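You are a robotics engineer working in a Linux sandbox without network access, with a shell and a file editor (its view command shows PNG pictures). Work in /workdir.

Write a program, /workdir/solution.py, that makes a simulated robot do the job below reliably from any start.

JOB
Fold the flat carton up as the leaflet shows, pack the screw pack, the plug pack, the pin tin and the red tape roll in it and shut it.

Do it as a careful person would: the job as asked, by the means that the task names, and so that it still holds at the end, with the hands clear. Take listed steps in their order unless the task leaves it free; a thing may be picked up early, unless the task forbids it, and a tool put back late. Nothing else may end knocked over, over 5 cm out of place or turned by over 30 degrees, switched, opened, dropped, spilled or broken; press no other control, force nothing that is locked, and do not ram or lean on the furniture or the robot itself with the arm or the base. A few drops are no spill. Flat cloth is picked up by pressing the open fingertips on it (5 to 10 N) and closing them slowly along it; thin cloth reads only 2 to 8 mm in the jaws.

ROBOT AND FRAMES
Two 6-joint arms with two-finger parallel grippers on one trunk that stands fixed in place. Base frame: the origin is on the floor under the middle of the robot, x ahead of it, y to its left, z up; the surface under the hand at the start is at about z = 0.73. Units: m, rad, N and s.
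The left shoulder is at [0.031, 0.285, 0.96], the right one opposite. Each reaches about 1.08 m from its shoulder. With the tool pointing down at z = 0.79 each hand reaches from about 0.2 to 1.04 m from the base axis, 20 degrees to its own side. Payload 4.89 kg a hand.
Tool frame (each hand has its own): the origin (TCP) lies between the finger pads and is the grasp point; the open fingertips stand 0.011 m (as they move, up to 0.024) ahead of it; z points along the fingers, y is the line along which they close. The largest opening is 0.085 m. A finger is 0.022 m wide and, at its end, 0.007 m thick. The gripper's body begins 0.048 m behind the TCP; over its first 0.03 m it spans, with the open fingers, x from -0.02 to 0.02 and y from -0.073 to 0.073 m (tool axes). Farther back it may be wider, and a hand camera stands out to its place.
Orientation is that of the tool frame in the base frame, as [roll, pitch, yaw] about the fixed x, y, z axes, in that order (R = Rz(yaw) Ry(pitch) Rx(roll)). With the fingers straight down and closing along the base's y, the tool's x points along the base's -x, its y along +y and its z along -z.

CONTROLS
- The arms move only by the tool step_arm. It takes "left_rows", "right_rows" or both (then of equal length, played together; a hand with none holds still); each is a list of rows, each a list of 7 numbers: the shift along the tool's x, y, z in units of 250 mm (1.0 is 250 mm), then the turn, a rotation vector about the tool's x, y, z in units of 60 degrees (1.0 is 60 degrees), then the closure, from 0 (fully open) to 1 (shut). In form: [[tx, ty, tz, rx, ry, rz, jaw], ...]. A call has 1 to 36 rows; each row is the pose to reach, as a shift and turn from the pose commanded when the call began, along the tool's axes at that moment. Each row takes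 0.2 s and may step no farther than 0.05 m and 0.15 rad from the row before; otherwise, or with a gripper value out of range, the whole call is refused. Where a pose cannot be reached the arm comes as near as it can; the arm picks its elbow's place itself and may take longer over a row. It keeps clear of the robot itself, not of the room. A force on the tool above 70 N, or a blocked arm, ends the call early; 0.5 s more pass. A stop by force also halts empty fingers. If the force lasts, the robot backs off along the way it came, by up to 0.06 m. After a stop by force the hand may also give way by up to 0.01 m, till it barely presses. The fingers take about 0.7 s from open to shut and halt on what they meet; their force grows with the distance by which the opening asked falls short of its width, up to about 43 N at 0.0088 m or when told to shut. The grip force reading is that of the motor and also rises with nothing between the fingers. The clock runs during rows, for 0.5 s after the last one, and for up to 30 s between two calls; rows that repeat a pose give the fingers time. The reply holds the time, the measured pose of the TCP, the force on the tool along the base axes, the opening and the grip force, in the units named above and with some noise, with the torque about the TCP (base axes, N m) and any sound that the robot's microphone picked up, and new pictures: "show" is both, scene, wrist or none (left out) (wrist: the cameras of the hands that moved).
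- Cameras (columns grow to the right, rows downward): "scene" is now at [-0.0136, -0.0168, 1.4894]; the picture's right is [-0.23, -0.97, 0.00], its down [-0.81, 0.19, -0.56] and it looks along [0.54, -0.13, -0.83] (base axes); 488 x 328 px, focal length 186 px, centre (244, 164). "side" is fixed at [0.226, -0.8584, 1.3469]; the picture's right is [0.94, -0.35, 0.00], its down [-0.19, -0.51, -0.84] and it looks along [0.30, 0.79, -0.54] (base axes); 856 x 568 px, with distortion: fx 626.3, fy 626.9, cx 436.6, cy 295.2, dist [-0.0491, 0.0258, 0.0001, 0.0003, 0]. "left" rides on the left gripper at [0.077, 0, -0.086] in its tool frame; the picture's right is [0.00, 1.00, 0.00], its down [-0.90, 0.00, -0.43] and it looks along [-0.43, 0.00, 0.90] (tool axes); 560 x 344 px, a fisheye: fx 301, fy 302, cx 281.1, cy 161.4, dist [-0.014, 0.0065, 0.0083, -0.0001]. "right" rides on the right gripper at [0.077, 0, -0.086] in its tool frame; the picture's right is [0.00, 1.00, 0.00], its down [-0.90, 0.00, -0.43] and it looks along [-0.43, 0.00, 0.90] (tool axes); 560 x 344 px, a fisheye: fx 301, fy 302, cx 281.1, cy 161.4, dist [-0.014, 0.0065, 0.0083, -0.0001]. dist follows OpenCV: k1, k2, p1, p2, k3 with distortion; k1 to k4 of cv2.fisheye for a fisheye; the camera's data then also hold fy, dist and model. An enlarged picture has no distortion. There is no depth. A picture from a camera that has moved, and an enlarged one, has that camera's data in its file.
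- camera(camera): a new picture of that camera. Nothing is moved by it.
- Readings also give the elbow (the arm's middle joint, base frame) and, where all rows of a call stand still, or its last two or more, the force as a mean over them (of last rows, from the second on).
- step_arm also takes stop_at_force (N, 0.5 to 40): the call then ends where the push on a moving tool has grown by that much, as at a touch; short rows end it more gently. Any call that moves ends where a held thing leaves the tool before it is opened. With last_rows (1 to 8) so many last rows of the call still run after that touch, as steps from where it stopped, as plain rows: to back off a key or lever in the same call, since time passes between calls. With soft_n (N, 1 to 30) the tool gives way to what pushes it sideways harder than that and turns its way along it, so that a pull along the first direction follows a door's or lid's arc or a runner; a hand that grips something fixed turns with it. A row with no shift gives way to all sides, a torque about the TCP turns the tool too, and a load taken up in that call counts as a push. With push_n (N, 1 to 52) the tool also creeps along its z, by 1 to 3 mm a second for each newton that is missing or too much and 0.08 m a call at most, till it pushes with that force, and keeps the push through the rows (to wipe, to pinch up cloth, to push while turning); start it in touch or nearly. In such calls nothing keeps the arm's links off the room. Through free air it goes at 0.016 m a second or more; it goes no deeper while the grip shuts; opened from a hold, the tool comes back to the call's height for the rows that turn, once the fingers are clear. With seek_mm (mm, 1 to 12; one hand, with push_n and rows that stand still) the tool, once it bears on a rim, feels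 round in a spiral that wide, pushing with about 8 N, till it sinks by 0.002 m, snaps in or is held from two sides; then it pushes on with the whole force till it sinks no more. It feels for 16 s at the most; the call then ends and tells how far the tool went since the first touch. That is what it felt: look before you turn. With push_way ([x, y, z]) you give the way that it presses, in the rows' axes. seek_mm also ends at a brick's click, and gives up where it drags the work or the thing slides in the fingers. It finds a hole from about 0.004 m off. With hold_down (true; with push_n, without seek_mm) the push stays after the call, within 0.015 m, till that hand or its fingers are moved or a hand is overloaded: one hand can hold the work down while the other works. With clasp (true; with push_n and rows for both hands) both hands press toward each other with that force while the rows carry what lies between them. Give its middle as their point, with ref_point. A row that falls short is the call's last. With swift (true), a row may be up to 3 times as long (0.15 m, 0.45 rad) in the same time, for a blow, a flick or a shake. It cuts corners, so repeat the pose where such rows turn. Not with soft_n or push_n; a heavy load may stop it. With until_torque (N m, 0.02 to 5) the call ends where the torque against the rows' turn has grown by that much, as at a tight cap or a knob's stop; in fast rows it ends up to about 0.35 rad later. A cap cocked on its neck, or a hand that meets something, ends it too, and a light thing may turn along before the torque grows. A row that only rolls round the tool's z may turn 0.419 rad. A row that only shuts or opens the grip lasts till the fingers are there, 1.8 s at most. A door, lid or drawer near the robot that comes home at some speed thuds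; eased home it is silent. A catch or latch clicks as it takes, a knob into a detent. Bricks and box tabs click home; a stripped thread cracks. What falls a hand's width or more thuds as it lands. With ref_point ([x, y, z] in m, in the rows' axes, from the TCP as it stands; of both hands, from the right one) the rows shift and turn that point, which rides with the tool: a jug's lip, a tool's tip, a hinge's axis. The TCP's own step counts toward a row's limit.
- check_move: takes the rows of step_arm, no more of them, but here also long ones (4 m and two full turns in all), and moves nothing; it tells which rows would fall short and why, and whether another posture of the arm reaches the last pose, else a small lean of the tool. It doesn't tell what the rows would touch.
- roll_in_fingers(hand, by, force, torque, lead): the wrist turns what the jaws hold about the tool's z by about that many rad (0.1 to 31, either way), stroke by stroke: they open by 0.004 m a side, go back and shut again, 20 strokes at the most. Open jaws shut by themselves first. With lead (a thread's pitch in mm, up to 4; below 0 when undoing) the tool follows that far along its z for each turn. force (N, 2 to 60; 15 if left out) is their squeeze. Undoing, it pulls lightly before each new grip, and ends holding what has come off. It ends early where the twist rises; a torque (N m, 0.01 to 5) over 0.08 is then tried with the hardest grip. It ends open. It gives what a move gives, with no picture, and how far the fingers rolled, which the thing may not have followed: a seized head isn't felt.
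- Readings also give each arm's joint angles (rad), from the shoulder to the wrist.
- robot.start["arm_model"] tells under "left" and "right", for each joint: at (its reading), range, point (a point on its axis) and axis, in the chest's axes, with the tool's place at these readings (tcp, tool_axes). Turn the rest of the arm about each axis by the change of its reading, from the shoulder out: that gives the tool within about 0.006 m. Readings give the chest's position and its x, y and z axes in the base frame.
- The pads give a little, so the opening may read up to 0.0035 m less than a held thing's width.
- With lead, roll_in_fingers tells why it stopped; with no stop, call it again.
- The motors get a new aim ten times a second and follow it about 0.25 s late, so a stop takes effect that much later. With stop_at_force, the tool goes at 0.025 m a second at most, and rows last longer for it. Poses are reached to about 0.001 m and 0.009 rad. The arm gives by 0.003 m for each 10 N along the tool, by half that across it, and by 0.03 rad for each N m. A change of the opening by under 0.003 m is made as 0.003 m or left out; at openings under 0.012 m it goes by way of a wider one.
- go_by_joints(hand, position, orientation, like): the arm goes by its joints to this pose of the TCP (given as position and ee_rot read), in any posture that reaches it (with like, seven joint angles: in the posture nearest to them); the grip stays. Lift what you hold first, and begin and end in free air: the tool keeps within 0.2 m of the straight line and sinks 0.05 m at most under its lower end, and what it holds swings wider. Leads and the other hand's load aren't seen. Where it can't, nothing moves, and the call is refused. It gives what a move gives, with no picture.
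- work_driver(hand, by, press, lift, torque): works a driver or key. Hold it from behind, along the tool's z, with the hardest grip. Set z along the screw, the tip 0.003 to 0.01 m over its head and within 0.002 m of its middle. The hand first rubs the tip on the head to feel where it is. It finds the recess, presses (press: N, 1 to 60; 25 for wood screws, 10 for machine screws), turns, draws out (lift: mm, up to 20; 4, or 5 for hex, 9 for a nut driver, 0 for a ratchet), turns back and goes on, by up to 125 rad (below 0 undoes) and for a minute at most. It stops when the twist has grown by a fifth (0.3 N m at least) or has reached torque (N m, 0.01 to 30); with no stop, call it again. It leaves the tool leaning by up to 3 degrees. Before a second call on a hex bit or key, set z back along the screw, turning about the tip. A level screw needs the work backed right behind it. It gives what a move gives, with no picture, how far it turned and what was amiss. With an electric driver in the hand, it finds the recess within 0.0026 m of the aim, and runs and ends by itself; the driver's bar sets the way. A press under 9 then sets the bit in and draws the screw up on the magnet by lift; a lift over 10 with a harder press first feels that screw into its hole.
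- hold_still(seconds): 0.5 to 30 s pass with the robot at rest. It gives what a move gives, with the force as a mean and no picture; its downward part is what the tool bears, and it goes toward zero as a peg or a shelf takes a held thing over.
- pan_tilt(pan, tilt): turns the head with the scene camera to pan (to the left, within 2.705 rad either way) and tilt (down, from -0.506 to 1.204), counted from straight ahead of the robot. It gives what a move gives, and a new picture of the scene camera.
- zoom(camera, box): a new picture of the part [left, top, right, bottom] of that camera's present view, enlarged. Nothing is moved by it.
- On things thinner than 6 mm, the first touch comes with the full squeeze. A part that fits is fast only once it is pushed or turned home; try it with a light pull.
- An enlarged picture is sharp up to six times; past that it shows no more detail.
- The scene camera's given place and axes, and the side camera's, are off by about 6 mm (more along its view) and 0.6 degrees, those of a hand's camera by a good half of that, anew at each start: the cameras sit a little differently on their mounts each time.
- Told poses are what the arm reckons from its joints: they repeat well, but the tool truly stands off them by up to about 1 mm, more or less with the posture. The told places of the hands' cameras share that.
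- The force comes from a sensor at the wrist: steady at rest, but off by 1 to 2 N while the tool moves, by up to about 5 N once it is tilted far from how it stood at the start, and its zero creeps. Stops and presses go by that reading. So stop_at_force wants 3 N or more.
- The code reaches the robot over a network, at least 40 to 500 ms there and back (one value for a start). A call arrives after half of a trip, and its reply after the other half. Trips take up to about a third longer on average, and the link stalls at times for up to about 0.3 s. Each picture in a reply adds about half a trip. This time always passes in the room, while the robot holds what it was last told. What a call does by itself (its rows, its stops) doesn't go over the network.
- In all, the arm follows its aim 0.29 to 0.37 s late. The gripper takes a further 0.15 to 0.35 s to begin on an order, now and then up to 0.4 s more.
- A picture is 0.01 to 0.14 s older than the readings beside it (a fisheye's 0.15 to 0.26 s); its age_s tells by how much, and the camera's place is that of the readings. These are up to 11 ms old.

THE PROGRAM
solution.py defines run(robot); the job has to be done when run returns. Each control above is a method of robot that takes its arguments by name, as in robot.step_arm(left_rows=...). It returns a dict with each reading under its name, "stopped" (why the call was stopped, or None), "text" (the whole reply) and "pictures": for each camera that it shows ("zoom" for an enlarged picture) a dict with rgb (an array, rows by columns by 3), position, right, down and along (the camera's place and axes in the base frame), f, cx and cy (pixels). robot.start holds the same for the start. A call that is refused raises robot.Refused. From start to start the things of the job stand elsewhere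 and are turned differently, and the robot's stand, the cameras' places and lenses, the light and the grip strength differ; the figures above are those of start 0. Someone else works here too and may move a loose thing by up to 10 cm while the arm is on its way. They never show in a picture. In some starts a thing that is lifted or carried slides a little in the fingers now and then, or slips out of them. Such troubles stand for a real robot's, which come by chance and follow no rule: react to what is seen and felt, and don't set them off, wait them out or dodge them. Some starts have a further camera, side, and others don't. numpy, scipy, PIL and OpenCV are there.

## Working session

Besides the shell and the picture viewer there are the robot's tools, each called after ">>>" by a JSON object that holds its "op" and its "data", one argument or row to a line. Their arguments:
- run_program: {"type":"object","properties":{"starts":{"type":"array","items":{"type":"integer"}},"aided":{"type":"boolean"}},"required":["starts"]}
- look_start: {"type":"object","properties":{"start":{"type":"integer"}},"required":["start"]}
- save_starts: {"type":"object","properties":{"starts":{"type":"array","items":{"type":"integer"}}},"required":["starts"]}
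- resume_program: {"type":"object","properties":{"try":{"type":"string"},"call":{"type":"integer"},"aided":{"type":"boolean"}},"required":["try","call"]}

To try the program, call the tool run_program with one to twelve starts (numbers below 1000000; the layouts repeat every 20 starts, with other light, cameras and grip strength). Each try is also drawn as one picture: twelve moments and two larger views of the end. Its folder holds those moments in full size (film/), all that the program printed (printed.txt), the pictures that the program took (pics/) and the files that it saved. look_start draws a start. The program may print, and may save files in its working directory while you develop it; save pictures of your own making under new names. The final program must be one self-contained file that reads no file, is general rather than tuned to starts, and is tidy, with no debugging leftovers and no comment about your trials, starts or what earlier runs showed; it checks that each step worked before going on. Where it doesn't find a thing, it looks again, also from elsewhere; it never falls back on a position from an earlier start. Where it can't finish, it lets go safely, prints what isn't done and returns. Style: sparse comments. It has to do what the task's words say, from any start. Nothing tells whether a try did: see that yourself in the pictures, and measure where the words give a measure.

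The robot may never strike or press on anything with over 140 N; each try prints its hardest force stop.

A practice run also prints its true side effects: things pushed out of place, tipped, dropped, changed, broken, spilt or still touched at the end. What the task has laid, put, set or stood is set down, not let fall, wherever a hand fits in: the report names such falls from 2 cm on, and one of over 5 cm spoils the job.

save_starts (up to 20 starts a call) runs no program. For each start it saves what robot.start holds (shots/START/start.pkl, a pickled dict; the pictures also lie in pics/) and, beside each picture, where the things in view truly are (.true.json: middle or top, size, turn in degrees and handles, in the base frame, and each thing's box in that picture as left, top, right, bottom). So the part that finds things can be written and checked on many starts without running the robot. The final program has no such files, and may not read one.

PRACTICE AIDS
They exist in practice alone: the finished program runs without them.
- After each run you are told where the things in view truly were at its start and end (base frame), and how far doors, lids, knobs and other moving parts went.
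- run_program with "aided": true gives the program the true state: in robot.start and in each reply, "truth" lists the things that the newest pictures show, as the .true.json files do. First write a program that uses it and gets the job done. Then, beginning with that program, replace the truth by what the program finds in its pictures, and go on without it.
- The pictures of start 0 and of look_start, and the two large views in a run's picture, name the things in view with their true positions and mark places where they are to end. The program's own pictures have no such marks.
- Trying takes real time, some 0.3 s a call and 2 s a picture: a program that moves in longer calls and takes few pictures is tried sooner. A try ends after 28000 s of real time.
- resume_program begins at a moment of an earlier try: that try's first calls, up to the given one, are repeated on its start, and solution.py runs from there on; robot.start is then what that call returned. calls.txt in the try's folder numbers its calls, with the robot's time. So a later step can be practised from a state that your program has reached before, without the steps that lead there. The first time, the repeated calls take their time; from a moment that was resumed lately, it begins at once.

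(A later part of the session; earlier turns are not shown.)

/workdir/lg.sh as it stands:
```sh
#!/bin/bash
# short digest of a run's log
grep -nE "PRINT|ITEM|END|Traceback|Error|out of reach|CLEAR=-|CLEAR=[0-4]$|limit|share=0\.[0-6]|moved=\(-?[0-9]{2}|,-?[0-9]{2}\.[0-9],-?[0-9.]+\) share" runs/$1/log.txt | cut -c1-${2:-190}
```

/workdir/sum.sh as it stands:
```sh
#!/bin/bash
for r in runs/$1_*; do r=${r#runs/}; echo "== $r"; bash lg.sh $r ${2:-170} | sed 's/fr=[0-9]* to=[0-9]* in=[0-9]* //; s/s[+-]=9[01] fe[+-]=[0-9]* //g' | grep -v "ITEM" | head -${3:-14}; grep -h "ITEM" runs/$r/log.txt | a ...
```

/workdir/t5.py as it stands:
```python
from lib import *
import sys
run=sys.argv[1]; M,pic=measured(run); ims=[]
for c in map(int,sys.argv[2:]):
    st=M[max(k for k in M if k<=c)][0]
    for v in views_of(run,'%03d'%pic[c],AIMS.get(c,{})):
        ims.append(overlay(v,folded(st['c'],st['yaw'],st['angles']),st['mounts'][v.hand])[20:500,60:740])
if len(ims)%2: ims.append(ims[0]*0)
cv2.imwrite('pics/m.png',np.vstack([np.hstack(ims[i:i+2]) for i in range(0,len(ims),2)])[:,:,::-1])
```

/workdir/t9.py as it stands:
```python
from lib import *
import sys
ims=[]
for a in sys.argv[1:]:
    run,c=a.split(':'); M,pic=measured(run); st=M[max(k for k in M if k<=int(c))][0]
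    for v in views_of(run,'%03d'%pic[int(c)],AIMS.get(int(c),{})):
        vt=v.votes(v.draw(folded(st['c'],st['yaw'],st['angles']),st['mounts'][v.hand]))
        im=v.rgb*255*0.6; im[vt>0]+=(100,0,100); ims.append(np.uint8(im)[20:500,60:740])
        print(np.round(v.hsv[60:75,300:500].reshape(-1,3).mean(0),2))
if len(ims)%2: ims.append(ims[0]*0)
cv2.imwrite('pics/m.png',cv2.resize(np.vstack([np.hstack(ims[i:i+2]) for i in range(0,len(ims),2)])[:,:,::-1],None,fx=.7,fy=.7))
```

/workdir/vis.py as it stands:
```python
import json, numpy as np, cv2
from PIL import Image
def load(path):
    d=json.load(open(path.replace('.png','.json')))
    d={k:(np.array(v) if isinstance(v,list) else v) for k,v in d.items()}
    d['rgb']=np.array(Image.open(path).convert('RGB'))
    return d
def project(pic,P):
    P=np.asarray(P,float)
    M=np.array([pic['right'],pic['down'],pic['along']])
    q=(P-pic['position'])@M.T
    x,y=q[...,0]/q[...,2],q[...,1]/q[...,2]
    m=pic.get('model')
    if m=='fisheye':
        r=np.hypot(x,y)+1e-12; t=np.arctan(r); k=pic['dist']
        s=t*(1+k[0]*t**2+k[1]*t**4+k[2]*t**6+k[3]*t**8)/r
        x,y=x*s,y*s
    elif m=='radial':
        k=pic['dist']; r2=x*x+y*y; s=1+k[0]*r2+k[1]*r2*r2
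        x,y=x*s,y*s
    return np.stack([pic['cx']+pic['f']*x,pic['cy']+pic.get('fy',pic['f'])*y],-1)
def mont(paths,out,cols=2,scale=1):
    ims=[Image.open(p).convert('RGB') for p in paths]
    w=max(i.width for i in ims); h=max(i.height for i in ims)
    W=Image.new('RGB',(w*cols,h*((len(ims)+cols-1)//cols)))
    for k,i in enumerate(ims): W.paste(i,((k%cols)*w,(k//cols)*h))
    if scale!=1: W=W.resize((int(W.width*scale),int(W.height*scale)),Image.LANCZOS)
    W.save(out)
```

>>> {"op": "run_program", "data": {
  "starts": [8,10,19,7],
  "aided": true
}}

```text
start 8: the program ran to its end; ended at 1021 s after 315 calls; force stops 1, the hardest at 85 N; side effects: none; picture: runs/049_start8/film.png
truly, at the start (base frame, m): flat carton middle [0.622, 0.014, 0.743], turned -177.0 degrees; screw pack middle [0.792, 0.316, 0.752], turned -107.0 degrees; flat carton inside top [0.622, 0.013, 0.745], turned -177.0 degrees; plug pack middle [0.661, 0.405, 0.749], turned 74.0 degrees; pin tin middle [0.814, -0.297, 0.751], turned 162.0 degrees; red tape roll middle [0.655, -0.367, 0.751], turned -39.0 degrees; flat carton left lid wing middle [0.735, -0.186, 0.743], turned to 0.0 degrees (shut 90.0, open 0.0); flat carton lid middle [0.633, -0.189, 0.743], turned to 0.0 degrees (shut 90.0, open 0.0); flat carton lid flap middle [0.639, -0.283, 0.743], turned to 0.0 degrees (shut 90.0, open 0.0); flat carton left back ear middle [0.739, -0.083, 0.743], turned to 0.0 degrees (shut 90.0, open 0.0); flat carton back wall middle [0.628, -0.09, 0.743], turned to -0.0 degrees (shut 90.0, open 0.0); flat carton right lid wing middle [0.533, -0.198, 0.743], turned to 0.0 degrees (shut 90.0, open 0.0); flat carton inner wall middle [0.612, 0.175, 0.743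], turned to 0.0 degrees (shut 90.0, open 0.0); flat carton board middle [0.657, -0.009, 0.736], turned -87.0 degrees; flat carton right back ear middle [0.516, -0.096, 0.743], turned to 0.0 degrees (shut 90.0, open 0.0); flat carton wall top middle [0.614, 0.147, 0.743], turned to -0.0 degrees (shut 90.0, open 0.0)
truly, at the end (base frame, m): flat carton middle [0.625, 0.017, 0.743], turned -176.0 degrees; screw pack middle [0.792, 0.316, 0.752], turned -107.0 degrees; flat carton inside top [0.625, 0.016, 0.745], turned -176.0 degrees; plug pack middle [0.661, 0.408, 0.748], turned 76.0 degrees; pin tin middle [0.814, -0.297, 0.751], turned 162.0 degrees; red tape roll middle [0.656, -0.367, 0.751], turned -39.0 degrees; flat carton lid flap middle [0.643, -0.22, 0.88], turned to 54.8 degrees (shut 90.0, open 0.0); flat carton right lid wing middle [0.557, -0.16, 0.83], turned to 92.9 degrees (shut 90.0, open 0.0); flat carton lid middle [0.638, -0.164, 0.813], turned to 10.6 degrees (shut 90.0, open 0.0); flat carton left lid wing middle [0.719, -0.148, 0.83], turned to 92.0 degrees (shut 90.0, open 0.0); flat carton right back ear middle [0.572, -0.061, 0.768], turned to 93.8 degrees (shut 90.0, open 0.0); flat carton right front ear middle [0.563, 0.089, 0.768], turned to 89.6 degrees (shut 90.0, open 0.0); flat carton wall top middle [0.62, 0.093, 0.794], turned to 90.1 degrees (shut 90.0, open 0.0); flat carton back wall middle [0.633, -0.084, 0.755], turned to 27.9 degrees (shut 90.0, open 0.0); flat carton front wall middle [0.619, 0.096, 0.769], turned to 89.4 degrees (shut 90.0, open 0.0); flat carton inner wall middle [0.62, 0.089, 0.769], turned to 89.1 degrees (shut 90.0, open 0.0)
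truly, parts that move: flat carton left lid wing turns from 90 (shut) to 0 (open) degrees: 0 at the start, 0 to 155.7 on the way, 92 at the end; flat carton lid turns from 90 (shut) to 0 (open) degrees: 0 at the start, -0.9 to 25.8 on the way, 10.6 at the end; flat carton lid flap turns from 90 (shut) to 0 (open) degrees: 0 at the start, -4 to 114.7 on the way, 54.8 at the end; flat carton left back ear turns from 90 (shut) to 0 (open) degrees: 0 at the start, -68 to 159.9 on the way, 93.5 at the end; flat carton back wall turns from 90 (shut) to 0 (open) degrees: -0 at the start, -1.3 to 34.4 on the way, 27.9 at the end; flat carton right lid wing turns from 90 (shut) to 0 (open) degrees: 0 at the start, 0 to 156.8 on the way, 92.9 at the end; flat carton inner wall turns from 90 (shut) to 0 (open) degrees: 0 at the start, 0 to 110.7 on the way, 89.1 at the end; flat carton right back ear turns from 90 (shut) to 0 (open) degrees: 0 at the start, -71.4 to 160.3 on the way, 93.8 at the end
Trying again: stopped in row 7 (left hand): the force on the tool passed its limit at 85 N (the readings are f
Trying again: the screw pack was not found
Trying again: the screw pack was not found
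Trying again: the screw pack was not found
Trying again: the screw pack was not found
Trying again: the screw pack was not found
Trying again: the screw pack was not found
Trying again: the screw pack was not found
Trying again: the screw pack was not found
Stopped: it did not work in several tries. Not done: pack the four things, shut the lid

start 10: the program ran to its end; ended at 808 s after 266 calls; force stops 0; side effects: none; picture: runs/049_start10/film.png
truly, at the start (base frame, m): flat carton middle [0.573, 0.092, 0.743], turned -180.0 degrees; screw pack middle [0.623, 0.333, 0.752], turned 131.0 degrees; flat carton inside top [0.573, 0.09, 0.745], turned -180.0 degrees; plug pack middle [0.662, 0.436, 0.748], turned -85.0 degrees; pin tin middle [0.59, -0.277, 0.751], turned 165.0 degrees; red tape roll middle [0.603, -0.39, 0.748], turned -169.0 degrees; flat carton lid flap middle [0.573, -0.206, 0.743], turned to 0.0 degrees (shut 90.0, open 0.0); flat carton right lid wing middle [0.472, -0.115, 0.743], turned to 0.0 degrees (shut 90.0, open 0.0); flat carton lid middle [0.573, -0.112, 0.743], turned to 0.0 degrees (shut 90.0, open 0.0); flat carton left lid wing middle [0.674, -0.115, 0.743], turned to 0.0 degrees (shut 90.0, open 0.0); flat carton inner wall middle [0.573, 0.252, 0.743], turned to 0.0 degrees (shut 90.0, open 0.0); flat carton back wall middle [0.573, -0.013, 0.743], turned to -0.0 degrees (shut 90.0, open 0.0); flat carton right back ear middle [0.462, -0.012, 0.743], turned to 0.0 degrees (shut 90.0, open 0.0); flat carton wall top middle [0.573, 0.224, 0.743], turned to 0.0 degrees (shut 90.0, open 0.0); flat carton front wall middle [0.573, 0.196, 0.743], turned to -0.0 degrees (shut 90.0, open 0.0); flat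 carton left front ear middle [0.685, 0.197, 0.743], turned to -0.0 degrees (shut 90.0, open 0.0)
truly, at the end (base frame, m): flat carton middle [0.574, 0.095, 0.743], turned -179.0 degrees; screw pack middle [0.611, 0.125, 0.755], turned 91.0 degrees; flat carton inside top [0.574, 0.093, 0.745], turned -179.0 degrees; plug pack middle [0.537, 0.062, 0.755], turned -90.0 degrees; pin tin middle [0.605, 0.066, 0.754], turned 1.0 degrees; red tape roll middle [0.542, 0.126, 0.754], turned 10.0 degrees; flat carton right back ear middle [0.517, 0.019, 0.768], turned to 89.5 degrees (shut 90.0, open 0.0); flat carton wall top middle [0.573, 0.171, 0.793], turned to 90.6 degrees (shut 90.0, open 0.0); flat carton right front ear middle [0.516, 0.17, 0.768], turned to 89.6 degrees (shut 90.0, open 0.0); flat carton back wall middle [0.575, 0.015, 0.769], turned to 87.6 degrees (shut 90.0, open 0.0); flat carton front wall middle [0.573, 0.174, 0.769], turned to 89.4 degrees (shut 90.0, open 0.0); flat carton inner wall middle [0.573, 0.167, 0.769], turned to 88.6 degrees (shut 90.0, open 0.0); flat carton lid flap middle [0.573, 0.163, 0.766], turned to 84.9 degrees (shut 90.0, open 0.0); flat carton left front ear middle [0.63, 0.172, 0.768], turned to 89.6 degrees (shut 90.0, open 0.0); flat carton left back ear middle [0.633, 0.02, 0.768], turned to 89.5 degrees (shut 90.0, open 0.0); flat carton board middle [0.583, 0.02, 0.736], turned -90.0 degrees
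truly, parts that move: flat carton lid flap turns from 90 (shut) to 0 (open) degrees: 0 at the start, -2.2 to 115.3 on the way, 84.9 at the end; flat carton right lid wing turns from 90 (shut) to 0 (open) degrees: 0 at the start, 0 to 161.9 on the way, 95.4 at the end; flat carton lid turns from 90 (shut) to 0 (open) degrees: 0 at the start, -0.9 to 94.8 on the way, 94.8 at the end; flat carton left lid wing turns from 90 (shut) to 0 (open) degrees: 0 at the start, 0 to 163.4 on the way, 96.1 at the end; flat carton inner wall turns from 90 (shut) to 0 (open) degrees: 0 at the start, 0 to 112.6 on the way, 88.6 at the end; flat carton back wall turns from 90 (shut) to 0 (open) degrees: -0 at the start, -1.2 to 90.6 on the way, 87.6 at the end; flat carton right back ear turns from 90 (shut) to 0 (open) degrees: 0 at the start, -70.6 to 161.3 on the way, 89.5 at the end; flat carton wall top turns from 90 (shut) to 0 (open) degrees: 0 at the start, 0 to 98.4 on the way, 90.6 at the end
Trying again: the screw pack slipped
Trying again: the pin tin slipped
The carton is folded, packed and shut.

start 19: the program ran to its end; ended at 853 s after 263 calls; force stops 0; side effects: none; picture: runs/049_start19/film.png
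truly, at the start (base frame, m): flat carton middle [0.486, -0.125, 0.743], turned -3.0 degrees; screw pack middle [0.498, 0.26, 0.752], turned -108.0 degrees; flat carton inside top [0.486, -0.124, 0.745], turned -3.0 degrees; plug pack middle [0.59, 0.36, 0.752], turned 68.0 degrees; pin tin middle [0.624, -0.333, 0.751], turned 38.0 degrees; red tape roll middle [0.513, -0.385, 0.751], turned -146.0 degrees; flat carton inner wall middle [0.476, -0.286, 0.743], turned to 0.0 degrees (shut 90.0, open 0.0); flat carton wall top middle [0.478, -0.258, 0.743], turned to -0.0 degrees (shut 90.0, open 0.0); flat carton front wall middle [0.48, -0.229, 0.743], turned to -0.0 degrees (shut 90.0, open 0.0); flat carton right front ear middle [0.591, -0.236, 0.743], turned to -0.0 degrees (shut 90.0, open 0.0); flat carton left front ear middle [0.368, -0.224, 0.743], turned to -0.0 degrees (shut 90.0, open 0.0); flat carton lid flap middle [0.502, 0.172, 0.743], turned to 0.0 degrees (shut 90.0, open 0.0); flat carton right side middle [0.597, -0.132, 0.743], turned to -0.0 degrees (shut 90.0, open 0.0); flat carton lid middle [0.497, 0.078, 0.743], turned to 0.0 degrees (shut 90.0, open 0.0); flat carton right lid wing middle [0.598, 0.075, 0.743], turned to 0.0 degrees (shut 90.0, open 0.0); flat carton left side middle [0.374, -0.119, 0.743], turned to -0.0 degrees (shut 90.0, open 0.0)
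truly, at the end (base frame, m): flat carton middle [0.485, -0.13, 0.743], turned -3.0 degrees; screw pack middle [0.445, -0.158, 0.755], turned 87.0 degrees; flat carton inside top [0.485, -0.128, 0.745], turned -3.0 degrees; plug pack middle [0.523, -0.101, 0.755], turned -93.0 degrees; pin tin middle [0.455, -0.097, 0.754], turned 142.0 degrees; red tape roll middle [0.515, -0.162, 0.754], turned -55.0 degrees; flat carton wall top middle [0.48, -0.206, 0.793], turned to 91.2 degrees (shut 90.0, open 0.0); flat carton left back ear middle [0.431, -0.051, 0.768], turned to 89.5 degrees (shut 90.0, open 0.0); flat carton back wall middle [0.49, -0.05, 0.769], turned to 87.6 degrees (shut 90.0, open 0.0); flat carton front wall middle [0.48, -0.209, 0.769], turned to 89.4 degrees (shut 90.0, open 0.0); flat carton left front ear middle [0.424, -0.203, 0.768], turned to 89.6 degrees (shut 90.0, open 0.0); flat carton inner wall middle [0.481, -0.202, 0.769], turned to 88.0 degrees (shut 90.0, open 0.0); flat carton right front ear middle [0.537, -0.209, 0.768], turned to 89.6 degrees (shut 90.0, open 0.0); flat carton lid flap middle [0.481, -0.198, 0.766], turned to 84.8 degrees (shut 90.0, open 0.0); flat carton right back ear middle [0.547, -0.058, 0.768], turned to 89.5 degrees (shut 90.0, open 0.0); flat carton board middle [0.541, -0.036, 0.736], turned -89.0 degrees
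truly, parts that move: flat carton inner wall turns from 90 (shut) to 0 (open) degrees: 0 at the start, 0 to 108.9 on the way, 88 at the end; flat carton wall top turns from 90 (shut) to 0 (open) degrees: -0 at the start, -0 to 98.4 on the way, 91.2 at the end; flat carton front wall turns from 90 (shut) to 0 (open) degrees: -0 at the start, -0.1 to 90.7 on the way, 89.4 at the end; flat carton right front ear turns from 90 (shut) to 0 (open) degrees: -0 at the start, -68.9 to 159 on the way, 89.6 at the end; flat carton left front ear turns from 90 (shut) to 0 (open) degrees: -0 at the start, -72.9 to 156.8 on the way, 89.6 at the end; flat carton lid flap turns from 90 (shut) to 0 (open) degrees: 0 at the start, -5.1 to 114 on the way, 84.8 at the end; flat carton right side turns from 90 (shut) to 0 (open) degrees: -0 at the start, -0 to 157.9 on the way, 91 at the end; flat carton lid turns from 90 (shut) to 0 (open) degrees: 0 at the start, -1 to 94.9 on the way, 94.9 at the end
Trying again: the screw pack slipped
The carton is folded, packed and shut.

start 7: the program ran to its end; ended at 687 s after 250 calls; force stops 1, the hardest at 82 N; side effects: none; picture: runs/049_start7/film.png
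truly, at the start (base frame, m): flat carton middle [0.588, 0.037, 0.743], turned -180.0 degrees; screw pack middle [0.571, 0.271, 0.752], turned 8.0 degrees; flat carton inside top [0.588, 0.035, 0.745], turned -180.0 degrees; plug pack middle [0.641, 0.339, 0.752], turned -3.0 degrees; pin tin middle [0.697, -0.434, 0.751], turned 55.0 degrees; red tape roll middle [0.558, -0.349, 0.751], turned 60.0 degrees; flat carton wall top middle [0.588, 0.169, 0.743], turned to -0.0 degrees (shut 90.0, open 0.0); flat carton inner wall middle [0.588, 0.197, 0.743], turned to 0.0 degrees (shut 90.0, open 0.0); flat carton front wall middle [0.588, 0.141, 0.743], turned to -0.0 degrees (shut 90.0, open 0.0); flat carton right front ear middle [0.477, 0.141, 0.743], turned to -0.0 degrees (shut 90.0, open 0.0); flat carton lid middle [0.589, -0.167, 0.743], turned to 0.0 degrees (shut 90.0, open 0.0); flat carton lid flap middle [0.589, -0.261, 0.743], turned to 0.0 degrees (shut 90.0, open 0.0); flat carton right side middle [0.477, 0.036, 0.743], turned to 0.0 degrees (shut 90.0, open 0.0); flat carton right lid wing middle [0.487, -0.17, 0.743], turned to 0.0 degrees (shut 90.0, open 0.0); flat carton left front ear middle [0.7, 0.142, 0.743], turned to -0.0 degrees (shut 90.0, open 0.0); flat carton left lid wing middle [0.69, -0.17, 0.743], turned to 0.0 degrees (shut 90.0, open 0.0)
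truly, at the end (base frame, m): flat carton middle [0.591, 0.04, 0.743], turned 180.0 degrees; screw pack middle [0.628, 0.069, 0.755], turned -91.0 degrees; flat carton inside top [0.591, 0.038, 0.745], turned 180.0 degrees; plug pack middle [0.554, 0.009, 0.755], turned -91.0 degrees; pin tin middle [0.622, 0.009, 0.754], turned 145.0 degrees; red tape roll middle [0.56, 0.071, 0.754], turned 165.0 degrees; flat carton right back ear middle [0.532, -0.036, 0.768], turned to 89.5 degrees (shut 90.0, open 0.0); flat carton right front ear middle [0.534, 0.116, 0.768], turned to 89.6 degrees (shut 90.0, open 0.0); flat carton wall top middle [0.591, 0.116, 0.794], turned to 88.5 degrees (shut 90.0, open 0.0); flat carton back wall middle [0.59, -0.04, 0.769], turned to 87.6 degrees (shut 90.0, open 0.0); flat carton front wall middle [0.591, 0.119, 0.769], turned to 89.4 degrees (shut 90.0, open 0.0); flat carton inner wall middle [0.591, 0.112, 0.769], turned to 90.6 degrees (shut 90.0, open 0.0); flat carton lid flap middle [0.591, 0.108, 0.767], turned to 85.0 degrees (shut 90.0, open 0.0); flat carton left back ear middle [0.648, -0.036, 0.768], turned to 89.5 degrees (shut 90.0, open 0.0); flat carton board middle [0.599, -0.035, 0.736], turned -90.0 degrees; flat carton left front ear middle [0.648, 0.115, 0.768], turned to 89.6 degrees (shut 90.0, open 0.0)
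truly, parts that move: flat carton wall top turns from 90 (shut) to 0 (open) degrees: -0 at the start, -0 to 98.4 on the way, 88.5 at the end; flat carton inner wall turns from 90 (shut) to 0 (open) degrees: 0 at the start, 0 to 109.4 on the way, 90.6 at the end; flat carton front wall turns from 90 (shut) to 0 (open) degrees: -0 at the start, -0 to 90.9 on the way, 89.4 at the end; flat carton right front ear turns from 90 (shut) to 0 (open) degrees: -0 at the start, -67.2 to 155.4 on the way, 89.6 at the end; flat carton lid turns from 90 (shut) to 0 (open) degrees: 0 at the start, -0.9 to 94.7 on the way, 94.7 at the end; flat carton lid flap turns from 90 (shut) to 0 (open) degrees: 0 at the start, -3.4 to 115.5 on the way, 85 at the end; flat carton right side turns from 90 (shut) to 0 (open) degrees: 0 at the start, 0 to 157.4 on the way, 90.4 at the end; flat carton right lid wing turns from 90 (shut) to 0 (open) degrees: 0 at the start, 0 to 157.8 on the way, 92.9 at the end
Trying again: stopped in row 7 (left hand): the force on the tool passed its limit at 82 N (the readings are f
The carton is folded, packed and shut.
```

```bash
cd /workdir && bash sum.sh 049 150 8; for s in 7 8; do grep -B4 -A8 "STOP.*limit\|STOP.*force on" runs/049_start$s/log.txt | cut -c1-230| sed 's/fr=[0-9]* to=[0-9]* in=[0-9]* //; s/s[+-]=9[01] fe[+-]=[0-9]* //g' | head -24; echo; done
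```

```text
== 049_start10
178:PRINT Trying again: the screw pack slipped
230:PRINT Trying again: the pin tin slipped
295:PRINT The carton is folded, packed and shut.
297:END true-est=(-0.3,1.4,0.3) ba=88 li=95 fl=85 be+=90 w+=95 be-=90 w-=96 scre=[-38, -28, 12],0 plug=[37
share 0.86 share 0.83 share 0.66 share 1.00 share 1.00 share 0.89  GRASP room=52 yaw=50 gap=58  GRASP room=50 yaw=49 gap=58  GRASP room=237 yaw=89 gap=60  GRASP room=47 yaw=15 gap=66  GRASP room=53 yaw=-0 gap=66  GRASP room=163 yaw=90 gap=68 
== 049_start19
187:PRINT Trying again: the screw pack slipped
286:PRINT The carton is folded, packed and shut.
288:END true-est=(-0.0,0.5,0.1) ba=88 li=95 fl=85 be+=90 w+=92 be-=90 w-=91 scre=[-38, -30, 12],0 plug=[36
share 0.13 share 0.16 share 0.20 share 0.82 share 1.00  GRASP room=45 yaw=-72 gap=58  GRASP room=69 yaw=-5 gap=58  GRASP room=166 yaw=-67 gap=60  GRASP room=72 yaw=15 gap=66  GRASP room=35 yaw=-0 gap=68 
== 049_start7
60:PRINT Trying again: stopped in row 7 (left hand): the force on the tool passed its limit at 82 N (the readings are from after the stop); the comman
64:   SURVEY moved=(0.2,-0.5,-0.1) share=0.67 fe+=-38 fe-=85 s+=98 s-=89 be-=-38 be+=-41 || true-est=(-0.5,0.7,0.6) s+=82 fe+=-28 be+=-36 s-=88 fe-=81
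70:   SURVEY moved=(-0.2,-0.1,0.0) share=0.64 fe+=-37 fe-=85 s+=98 s-=88 be-=-37 be+=-41 || true-est=(-0.3,0.8,0.6) s+=82 fe+=-28 be+=-36 s-=88 fe-=81
72:   SURVEY moved=(0.1,-0.0,-0.0) share=0.63 fe+=-37 fe-=85 s+=98 s-=89 be-=-37 be+=-42 || true-est=(-0.4,0.8,0.6) s+=82 fe+=-28 be+=-36 s-=88 fe-=81
271:PRINT The carton is folded, packed and shut.
273:END true-est=(-0.7,1.6,0.4) ba=88 li=95 fl=85 be+=90 w+=93 be-=90 w-=93 scre=[-38, -28, 12],0 plug=[36
share 0.24 share 0.22 share 1.00 share 1.00  GRASP room=37 yaw=-8 gap=58  GRASP room=154 yaw=3 gap=60  GRASP room=97 yaw=-0 gap=66  GRASP room=76 yaw=15 gap=68 
== 049_start8
60:PRINT Trying again: stopped in row 7 (left hand): the force on the tool passed its limit at 85 N (the readings are from after the stop); the comman
64:   SURVEY moved=(-1.2,0.1,-0.1) share=0.66 fe+=-37 fe-=85 s+=97 s-=89 be-=-36 be+=-46 || true-est=(1.0,0.9,-0.0) s+=82 fe+=-31 be+=-39 s-=88 fe-=81
70:   SURVEY moved=(0.8,-0.2,0.1) share=0.62 fe+=-37 fe-=85 s+=97 s-=89 be-=-36 be+=-46 || true-est=(0.2,1.1,-0.1) s+=82 fe+=-31 be+=-39 s-=88 fe-=81 
72:   SURVEY moved=(-0.3,0.4,0.0) share=0.62 fe+=-36 fe-=85 s+=97 s-=88 be-=-35 be+=-45 || true-est=(0.4,0.8,-0.1) s+=82 fe+=-31 be+=-39 s-=88 fe-=81 
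196:PRINT Trying again: the screw pack was not found
218:PRINT Trying again: the screw pack was not found
240:PRINT Trying again: the screw pack was not found
262:PRINT Trying again: the screw pack was not found

#2 t=7 look:563<find_carton:600 | F tip=[-0.3, -138.2, 130.8] F=[-1, 1, 0] gap=85.0 | B tip=[1.0, 268.5, 129.5] F=[1, 0, -1] gap=85.0
#3 t=11 look:563<look_over:579 | F tip=[29.5, -80.4, 159.6] F=[0, 0, 0] gap=85.0 | B tip=[28.2, 219.8, 158.7] F=[1, 0, 0] gap=85.0
#4 t=14 find_carton:605 | F tip=[1.0, 0.0, 13.8] F=[0, -1, 0] gap=20.0
#5 t=16 touch:529<find_carton:606 | F tip=[-0.1, -0.1, 6.5] F=[0, 0, 0] gap=20.0
#6 t=18 touch:529<find_carton:607 | F tip=[-0.2, 0.2, -0.8] F=[-1, 0, 0] gap=20.0 ERR=7mm,0d STOP stopped in row 11 (left hand): the force on the tool changed
#7 t=21 find_carton:610 | F tip=[-0.5, -120.3, 139.2] F=[0, 0, 0] gap=85.0
#8 t=25 rest_on:644<pin:653 | B tip=[0.7, 24.3, 60.8] F=[1, -1, -1] gap=0.0
#9 t=28 touch:529<rest_on:645 | B tip=[-0.0, 25.9, 16.5] F=[1, 0, -1] gap=0.0
#10 t=30 touch:529<rest_on:645 | B tip=[0.1, 24.9, 7.4] F=[1, 0, -1] gap=0.0 ERR=9mm,0d STOP stopped in row 8 (right hand): the force on the tool changed
#11 t=31 look:563<look_over:579 | F tip=[29.3, -110.2, 159.1] F=[1, 0, 0] gap=85.0
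   SURVEY moved=(-0.1,-0.1,0.0) share=0.99  || true-est=(-0.0,0.0,0.0) 
#12 t=36 catch_edge:677<pry:713 | F tip=[-151.0, -12.2, 4.6] F=[0, 0, 1] gap=19.7
#13 t=39 touch:529<catch_edge:678 | F tip=[-151.3, -11.9, -1.7] F=[1, 1, 0] gap=19.7 ERR=3mm,0d STOP stopped in row 9 (left hand): the force on the tool changed 
#14 t=40 press:663<catch_edge:679 | B tip=[0.3, 25.2, 6.9] F=[0, -1, -27] gap=0.0 ERR=12mm,1d
#15 t=41 catch_edge:680<pry:713 | F tip=[-150.9, -11.9, -1.3] F=[0, 1, 0] gap=19.7 oF=[0, -1, -27]
#16 t=44 catch_edge:682<pry:713 | F tip=[-147.4, -12.0, -0.3] F=[4, 0, 0] gap=19.7 oF=[0, -1, -27]
#17 t=45 catch_edge:687<pry:713 | F tip=[-147.2, -12.1, -0.1] F=[10, -1, 0] gap=19.7 ERR=3mm,1d oF=[-1, -1, -28]
#18 t=47 pry:714<raise_side:727 | F tip=[-145.7, -12.5, 9.1] F=[10, -2, 2] gap=19.7 ERR=3mm,1d oF=[-2, -1, -28]
#19 t=48 walk_down:696<pry:715 | F tip=[-146.1, -13.3, 8.8] F=[9, 1, 2] gap=19.7 ERR=3mm,1d oF=[-2, -1, -28]
#20 t=50 walk_down:696<pry:715 | F tip=[-146.2, -14.0, 6.3] F=[8, 1, 3] gap=19.7 ERR=3mm,1d oF=[-3, -1, -28]
#21 t=51 walk_down:696<pry:715 | F tip=[-145.8, -13.5, 6.4] F=[10, 0, 1] gap=19.7 ERR=4mm,0d oF=[-4, -1, -29]
--
#29 t=76 ease:668<raise_side:730 | B tip=[0.5, 24.8, 7.3] F=[1, 0, -2] gap=0.0
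#30 t=80 look:563<look_over:579 | F tip=[28.8, -101.1, 159.9] F=[0, 0, 1] gap=84.7

#2 t=8 look:563<find_carton:600 | F tip=[0.4, -138.3, 130.2] F=[0, 0, -1] gap=85.0 | B tip=[-0.1, 267.0, 129.3] F=[0, 0, -2] gap=85.0
#3 t=13 look:563<look_over:579 | F tip=[28.1, -79.7, 159.0] F=[0, 1, 0] gap=85.0 | B tip=[30.7, 219.6, 159.0] F=[0, 0, 0] gap=85.0
#4 t=16 find_carton:605 | F tip=[0.2, 1.2, 14.5] F=[0, 1, 0] gap=19.6
#5 t=17 touch:529<find_carton:606 | F tip=[0.0, -0.8, 6.8] F=[0, 0, 0] gap=19.6
#6 t=20 touch:529<find_carton:607 | F tip=[-0.1, -0.1, 1.4] F=[0, 0, -1] gap=19.6 ERR=9mm,0d STOP stopped in row 9 (left hand): the force on the tool changed 
#7 t=23 find_carton:610 | F tip=[0.8, -120.9, 139.4] F=[1, 0, 0] gap=85.0
#8 t=27 rest_on:644<pin:653 | B tip=[0.5, 24.9, 60.6] F=[0, 0, -3] gap=0.0
#9 t=30 touch:529<rest_on:645 | B tip=[-0.4, 25.1, 16.2] F=[0, 0, -2] gap=0.0
#10 t=32 touch:529<rest_on:645 | B tip=[-0.6, 25.3, 7.0] F=[0, 1, -3] gap=0.0 ERR=9mm,0d STOP stopped in row 7 (right hand): the force on the tool changed
#11 t=34 look:563<look_over:579 | F tip=[28.8, -110.4, 158.5] F=[0, 0, 0] gap=85.0
   SURVEY moved=(0.1,-0.0,0.0) share=0.98  || true-est=(-0.3,0.9,-0.6) 
#12 t=39 catch_edge:677<pry:713 | F tip=[-151.2, -11.4, 6.0] F=[0, 0, 0] gap=20.0
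#13 t=42 touch:529<catch_edge:678 | F tip=[-151.3, -11.1, -1.7] F=[0, 0, -1] gap=20.0 ERR=3mm,0d STOP stopped in row 11 (left hand): the force on the tool changed
#14 t=44 press:663<catch_edge:679 | B tip=[-0.6, 25.2, 6.3] F=[0, 1, -27] gap=0.0 ERR=11mm,1d
#15 t=45 catch_edge:680<pry:713 | F tip=[-151.0, -11.2, -1.2] F=[0, 0, -1] gap=20.0 oF=[0, 0, -27]
#16 t=48 catch_edge:682<pry:713 | F tip=[-147.2, -11.6, -0.6] F=[4, 0, 0] gap=19.6 oF=[-1, 1, -27]
#17 t=50 catch_edge:687<pry:713 | F tip=[-147.1, -11.7, -0.5] F=[6, 0, 0] gap=19.6 ERR=3mm,1d oF=[-1, 0, -27]
#18 t=51 catch_edge:687<pry:713 | F tip=[-146.7, -11.9, 0.6] F=[11, 1, 0] gap=19.6 ERR=4mm,1d oF=[-2, 0, -28]
#19 t=53 pry:714<raise_side:727 | F tip=[-145.3, -12.2, 9.3] F=[11, 0, 2] gap=19.6 ERR=4mm,1d oF=[-4, 0, -29]
#20 t=54 walk_down:696<pry:715 | F tip=[-145.6, -13.1, 9.4] F=[10, 0, 1] gap=20.0 ERR=4mm,1d oF=[-5, 0, -28]
#21 t=56 walk_down:696<pry:715 | F tip=[-145.5, -13.6, 6.7] F=[10, 1, 1] gap=19.6 ERR=4mm,1d oF=[-5, 0, -29]
--
#56 t=154 ease:668<fold_front_ear:753 | B tip=[0.2, 26.0, 7.7] F=[0, 0, -3] gap=0.0
#57 t=156 look:563<look_over:579 | F tip=[27.8, -119.9, 159.9] F=[1, 0, 0] gap=85.0
```

```bash
cd /workdir && sed -n 52,66p runs/049_start7/log.txt | cut -c1-200; python3 t5.py 049_start7 51 57 61
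```

```text
#53 t=133 fold_ear:742<fold_front_ear:752 | F tip=[-130.2, -86.7, 8.8] F=[0, 0, 0] gap=0.0 oF=[-1, -1, -19]
#54 t=138 fold_ear:743<fold_front_ear:752 | F tip=[-56.8, -43.8, 9.3] F=[-1, 2, 0] gap=0.0 oF=[-2, -3, -18]
#55 t=142 fold_ear:746<fold_front_ear:752 | F tip=[-70.9, -117.7, 89.4] F=[0, 0, -1] gap=0.0 oF=[-2, -3, -19]
#56 t=143 ease:668<fold_front_ear:753 | B tip=[0.8, 25.8, 7.9] F=[1, 0, -1] gap=0.0
#57 t=145 look:563<look_over:579 | F tip=[29.7, -120.0, 159.5] F=[0, 0, 0] gap=85.0
   SURVEY moved=(0.8,0.6,0.8) share=0.96 fe-=85 s+=97 fe+=5 s-=89 be-=-38 be+=-38 || true-est=(-0.3,0.2,0.5) s+=92 fe+=-36 be+=-36 s-=88 fe-=81 be-=-38
#58 t=147 press:663<fold_front_ear:751 | B tip=[0.6, 25.2, 7.0] F=[-1, -1, -18] gap=0.0 ERR=8mm,1d
#59 t=150 fold_ear:742<fold_front_ear:752 | F tip=[111.9, -114.3, 43.8] F=[-1, 0, -6] gap=0.0 ERR=35mm,1d oF=[-2, 0, -5] STOP stopped in row 7 (left hand): the force on the tool passed i
PRINT Trying again: stopped in row 7 (left hand): the force on the tool passed its limit at 82 N (the readings are from after the stop); the commanded pose is now the measured one
#60 t=152 withdraw:558<attempt:1148 | F tip=[112.6, -113.6, 172.0] F=[0, 0, 0] gap=0.0 stops so far: 1, the hardest at 82 N
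#61 t=154 withdraw:558<attempt:1148 | B tip=[-0.1, 68.6, 123.6] F=[0, 0, -1] gap=0.0 stops so far: 1, the hardest at 82 N
#62 t=156 look:563<look_over:579 | F tip=[29.9, -120.3, 157.4] F=[0, 0, 0] gap=84.7 ERR=2mm,0d stops so far: 1, the hardest at 82 N
   SURVEY moved=(0.2,-0.5,-0.1) share=0.67 fe+=-38 fe-=85 s+=98 s-=89 be-=-38 be+=-41 || true-est=(-0.5,0.7,0.6) s+=82 fe+=-28 be+=-36 s-=88 fe-=81 be-=-38
#63 t=159 withdraw:558<pin:652 | B tip=[0.9, 111.8, 241.6] F=[1, 0, 0] gap=0.0 stops so far: 1, the hardest at 82 N
#64 t=161 rest_on:644<pin:653 | B tip=[0.1, 25.0, 61.0] F=[1, -1, 0] gap=0.0 stops so far: 1, the hardest at 82 NTraceback (most recent call last):
  File "/workdir/t5.py", line 6, in <module>
    for v in views_of(run,'%03d'%pic[c],AIMS.get(c,{})):
                                 ~~~^^^
KeyError: 61
```

View /workdir/pics/m.png

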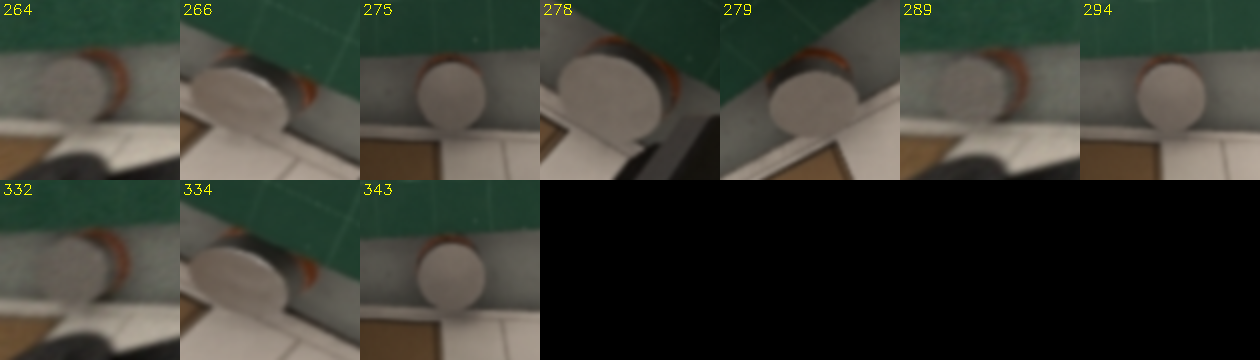

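```bash
cd /workdir && grep SURVEY runs/049_start7/log.txt | sed -n 3,3p | cut -c1-200; python3 t9.py 049_start7:51 049_start7:57 >/dev/null; cp pics/m.png pics/m2.png; python3 t5.py 049_start7 51 57; python3 -c "
from vis import *
mont(['pics/m.png','pics/m2.png'],'pics/m.png',1,0.9)"
```

```text
   SURVEY moved=(-2.4,0.4,-0.8) share=0.96 s+=99 fe+=5 s-=94 fe-=-38 be-=-39 be+=-39 || true-est=(-0.5,-0.2,0.3) s+=92 fe+=-36 be+=-36 s-=93 fe-=-38 be-=-38
```

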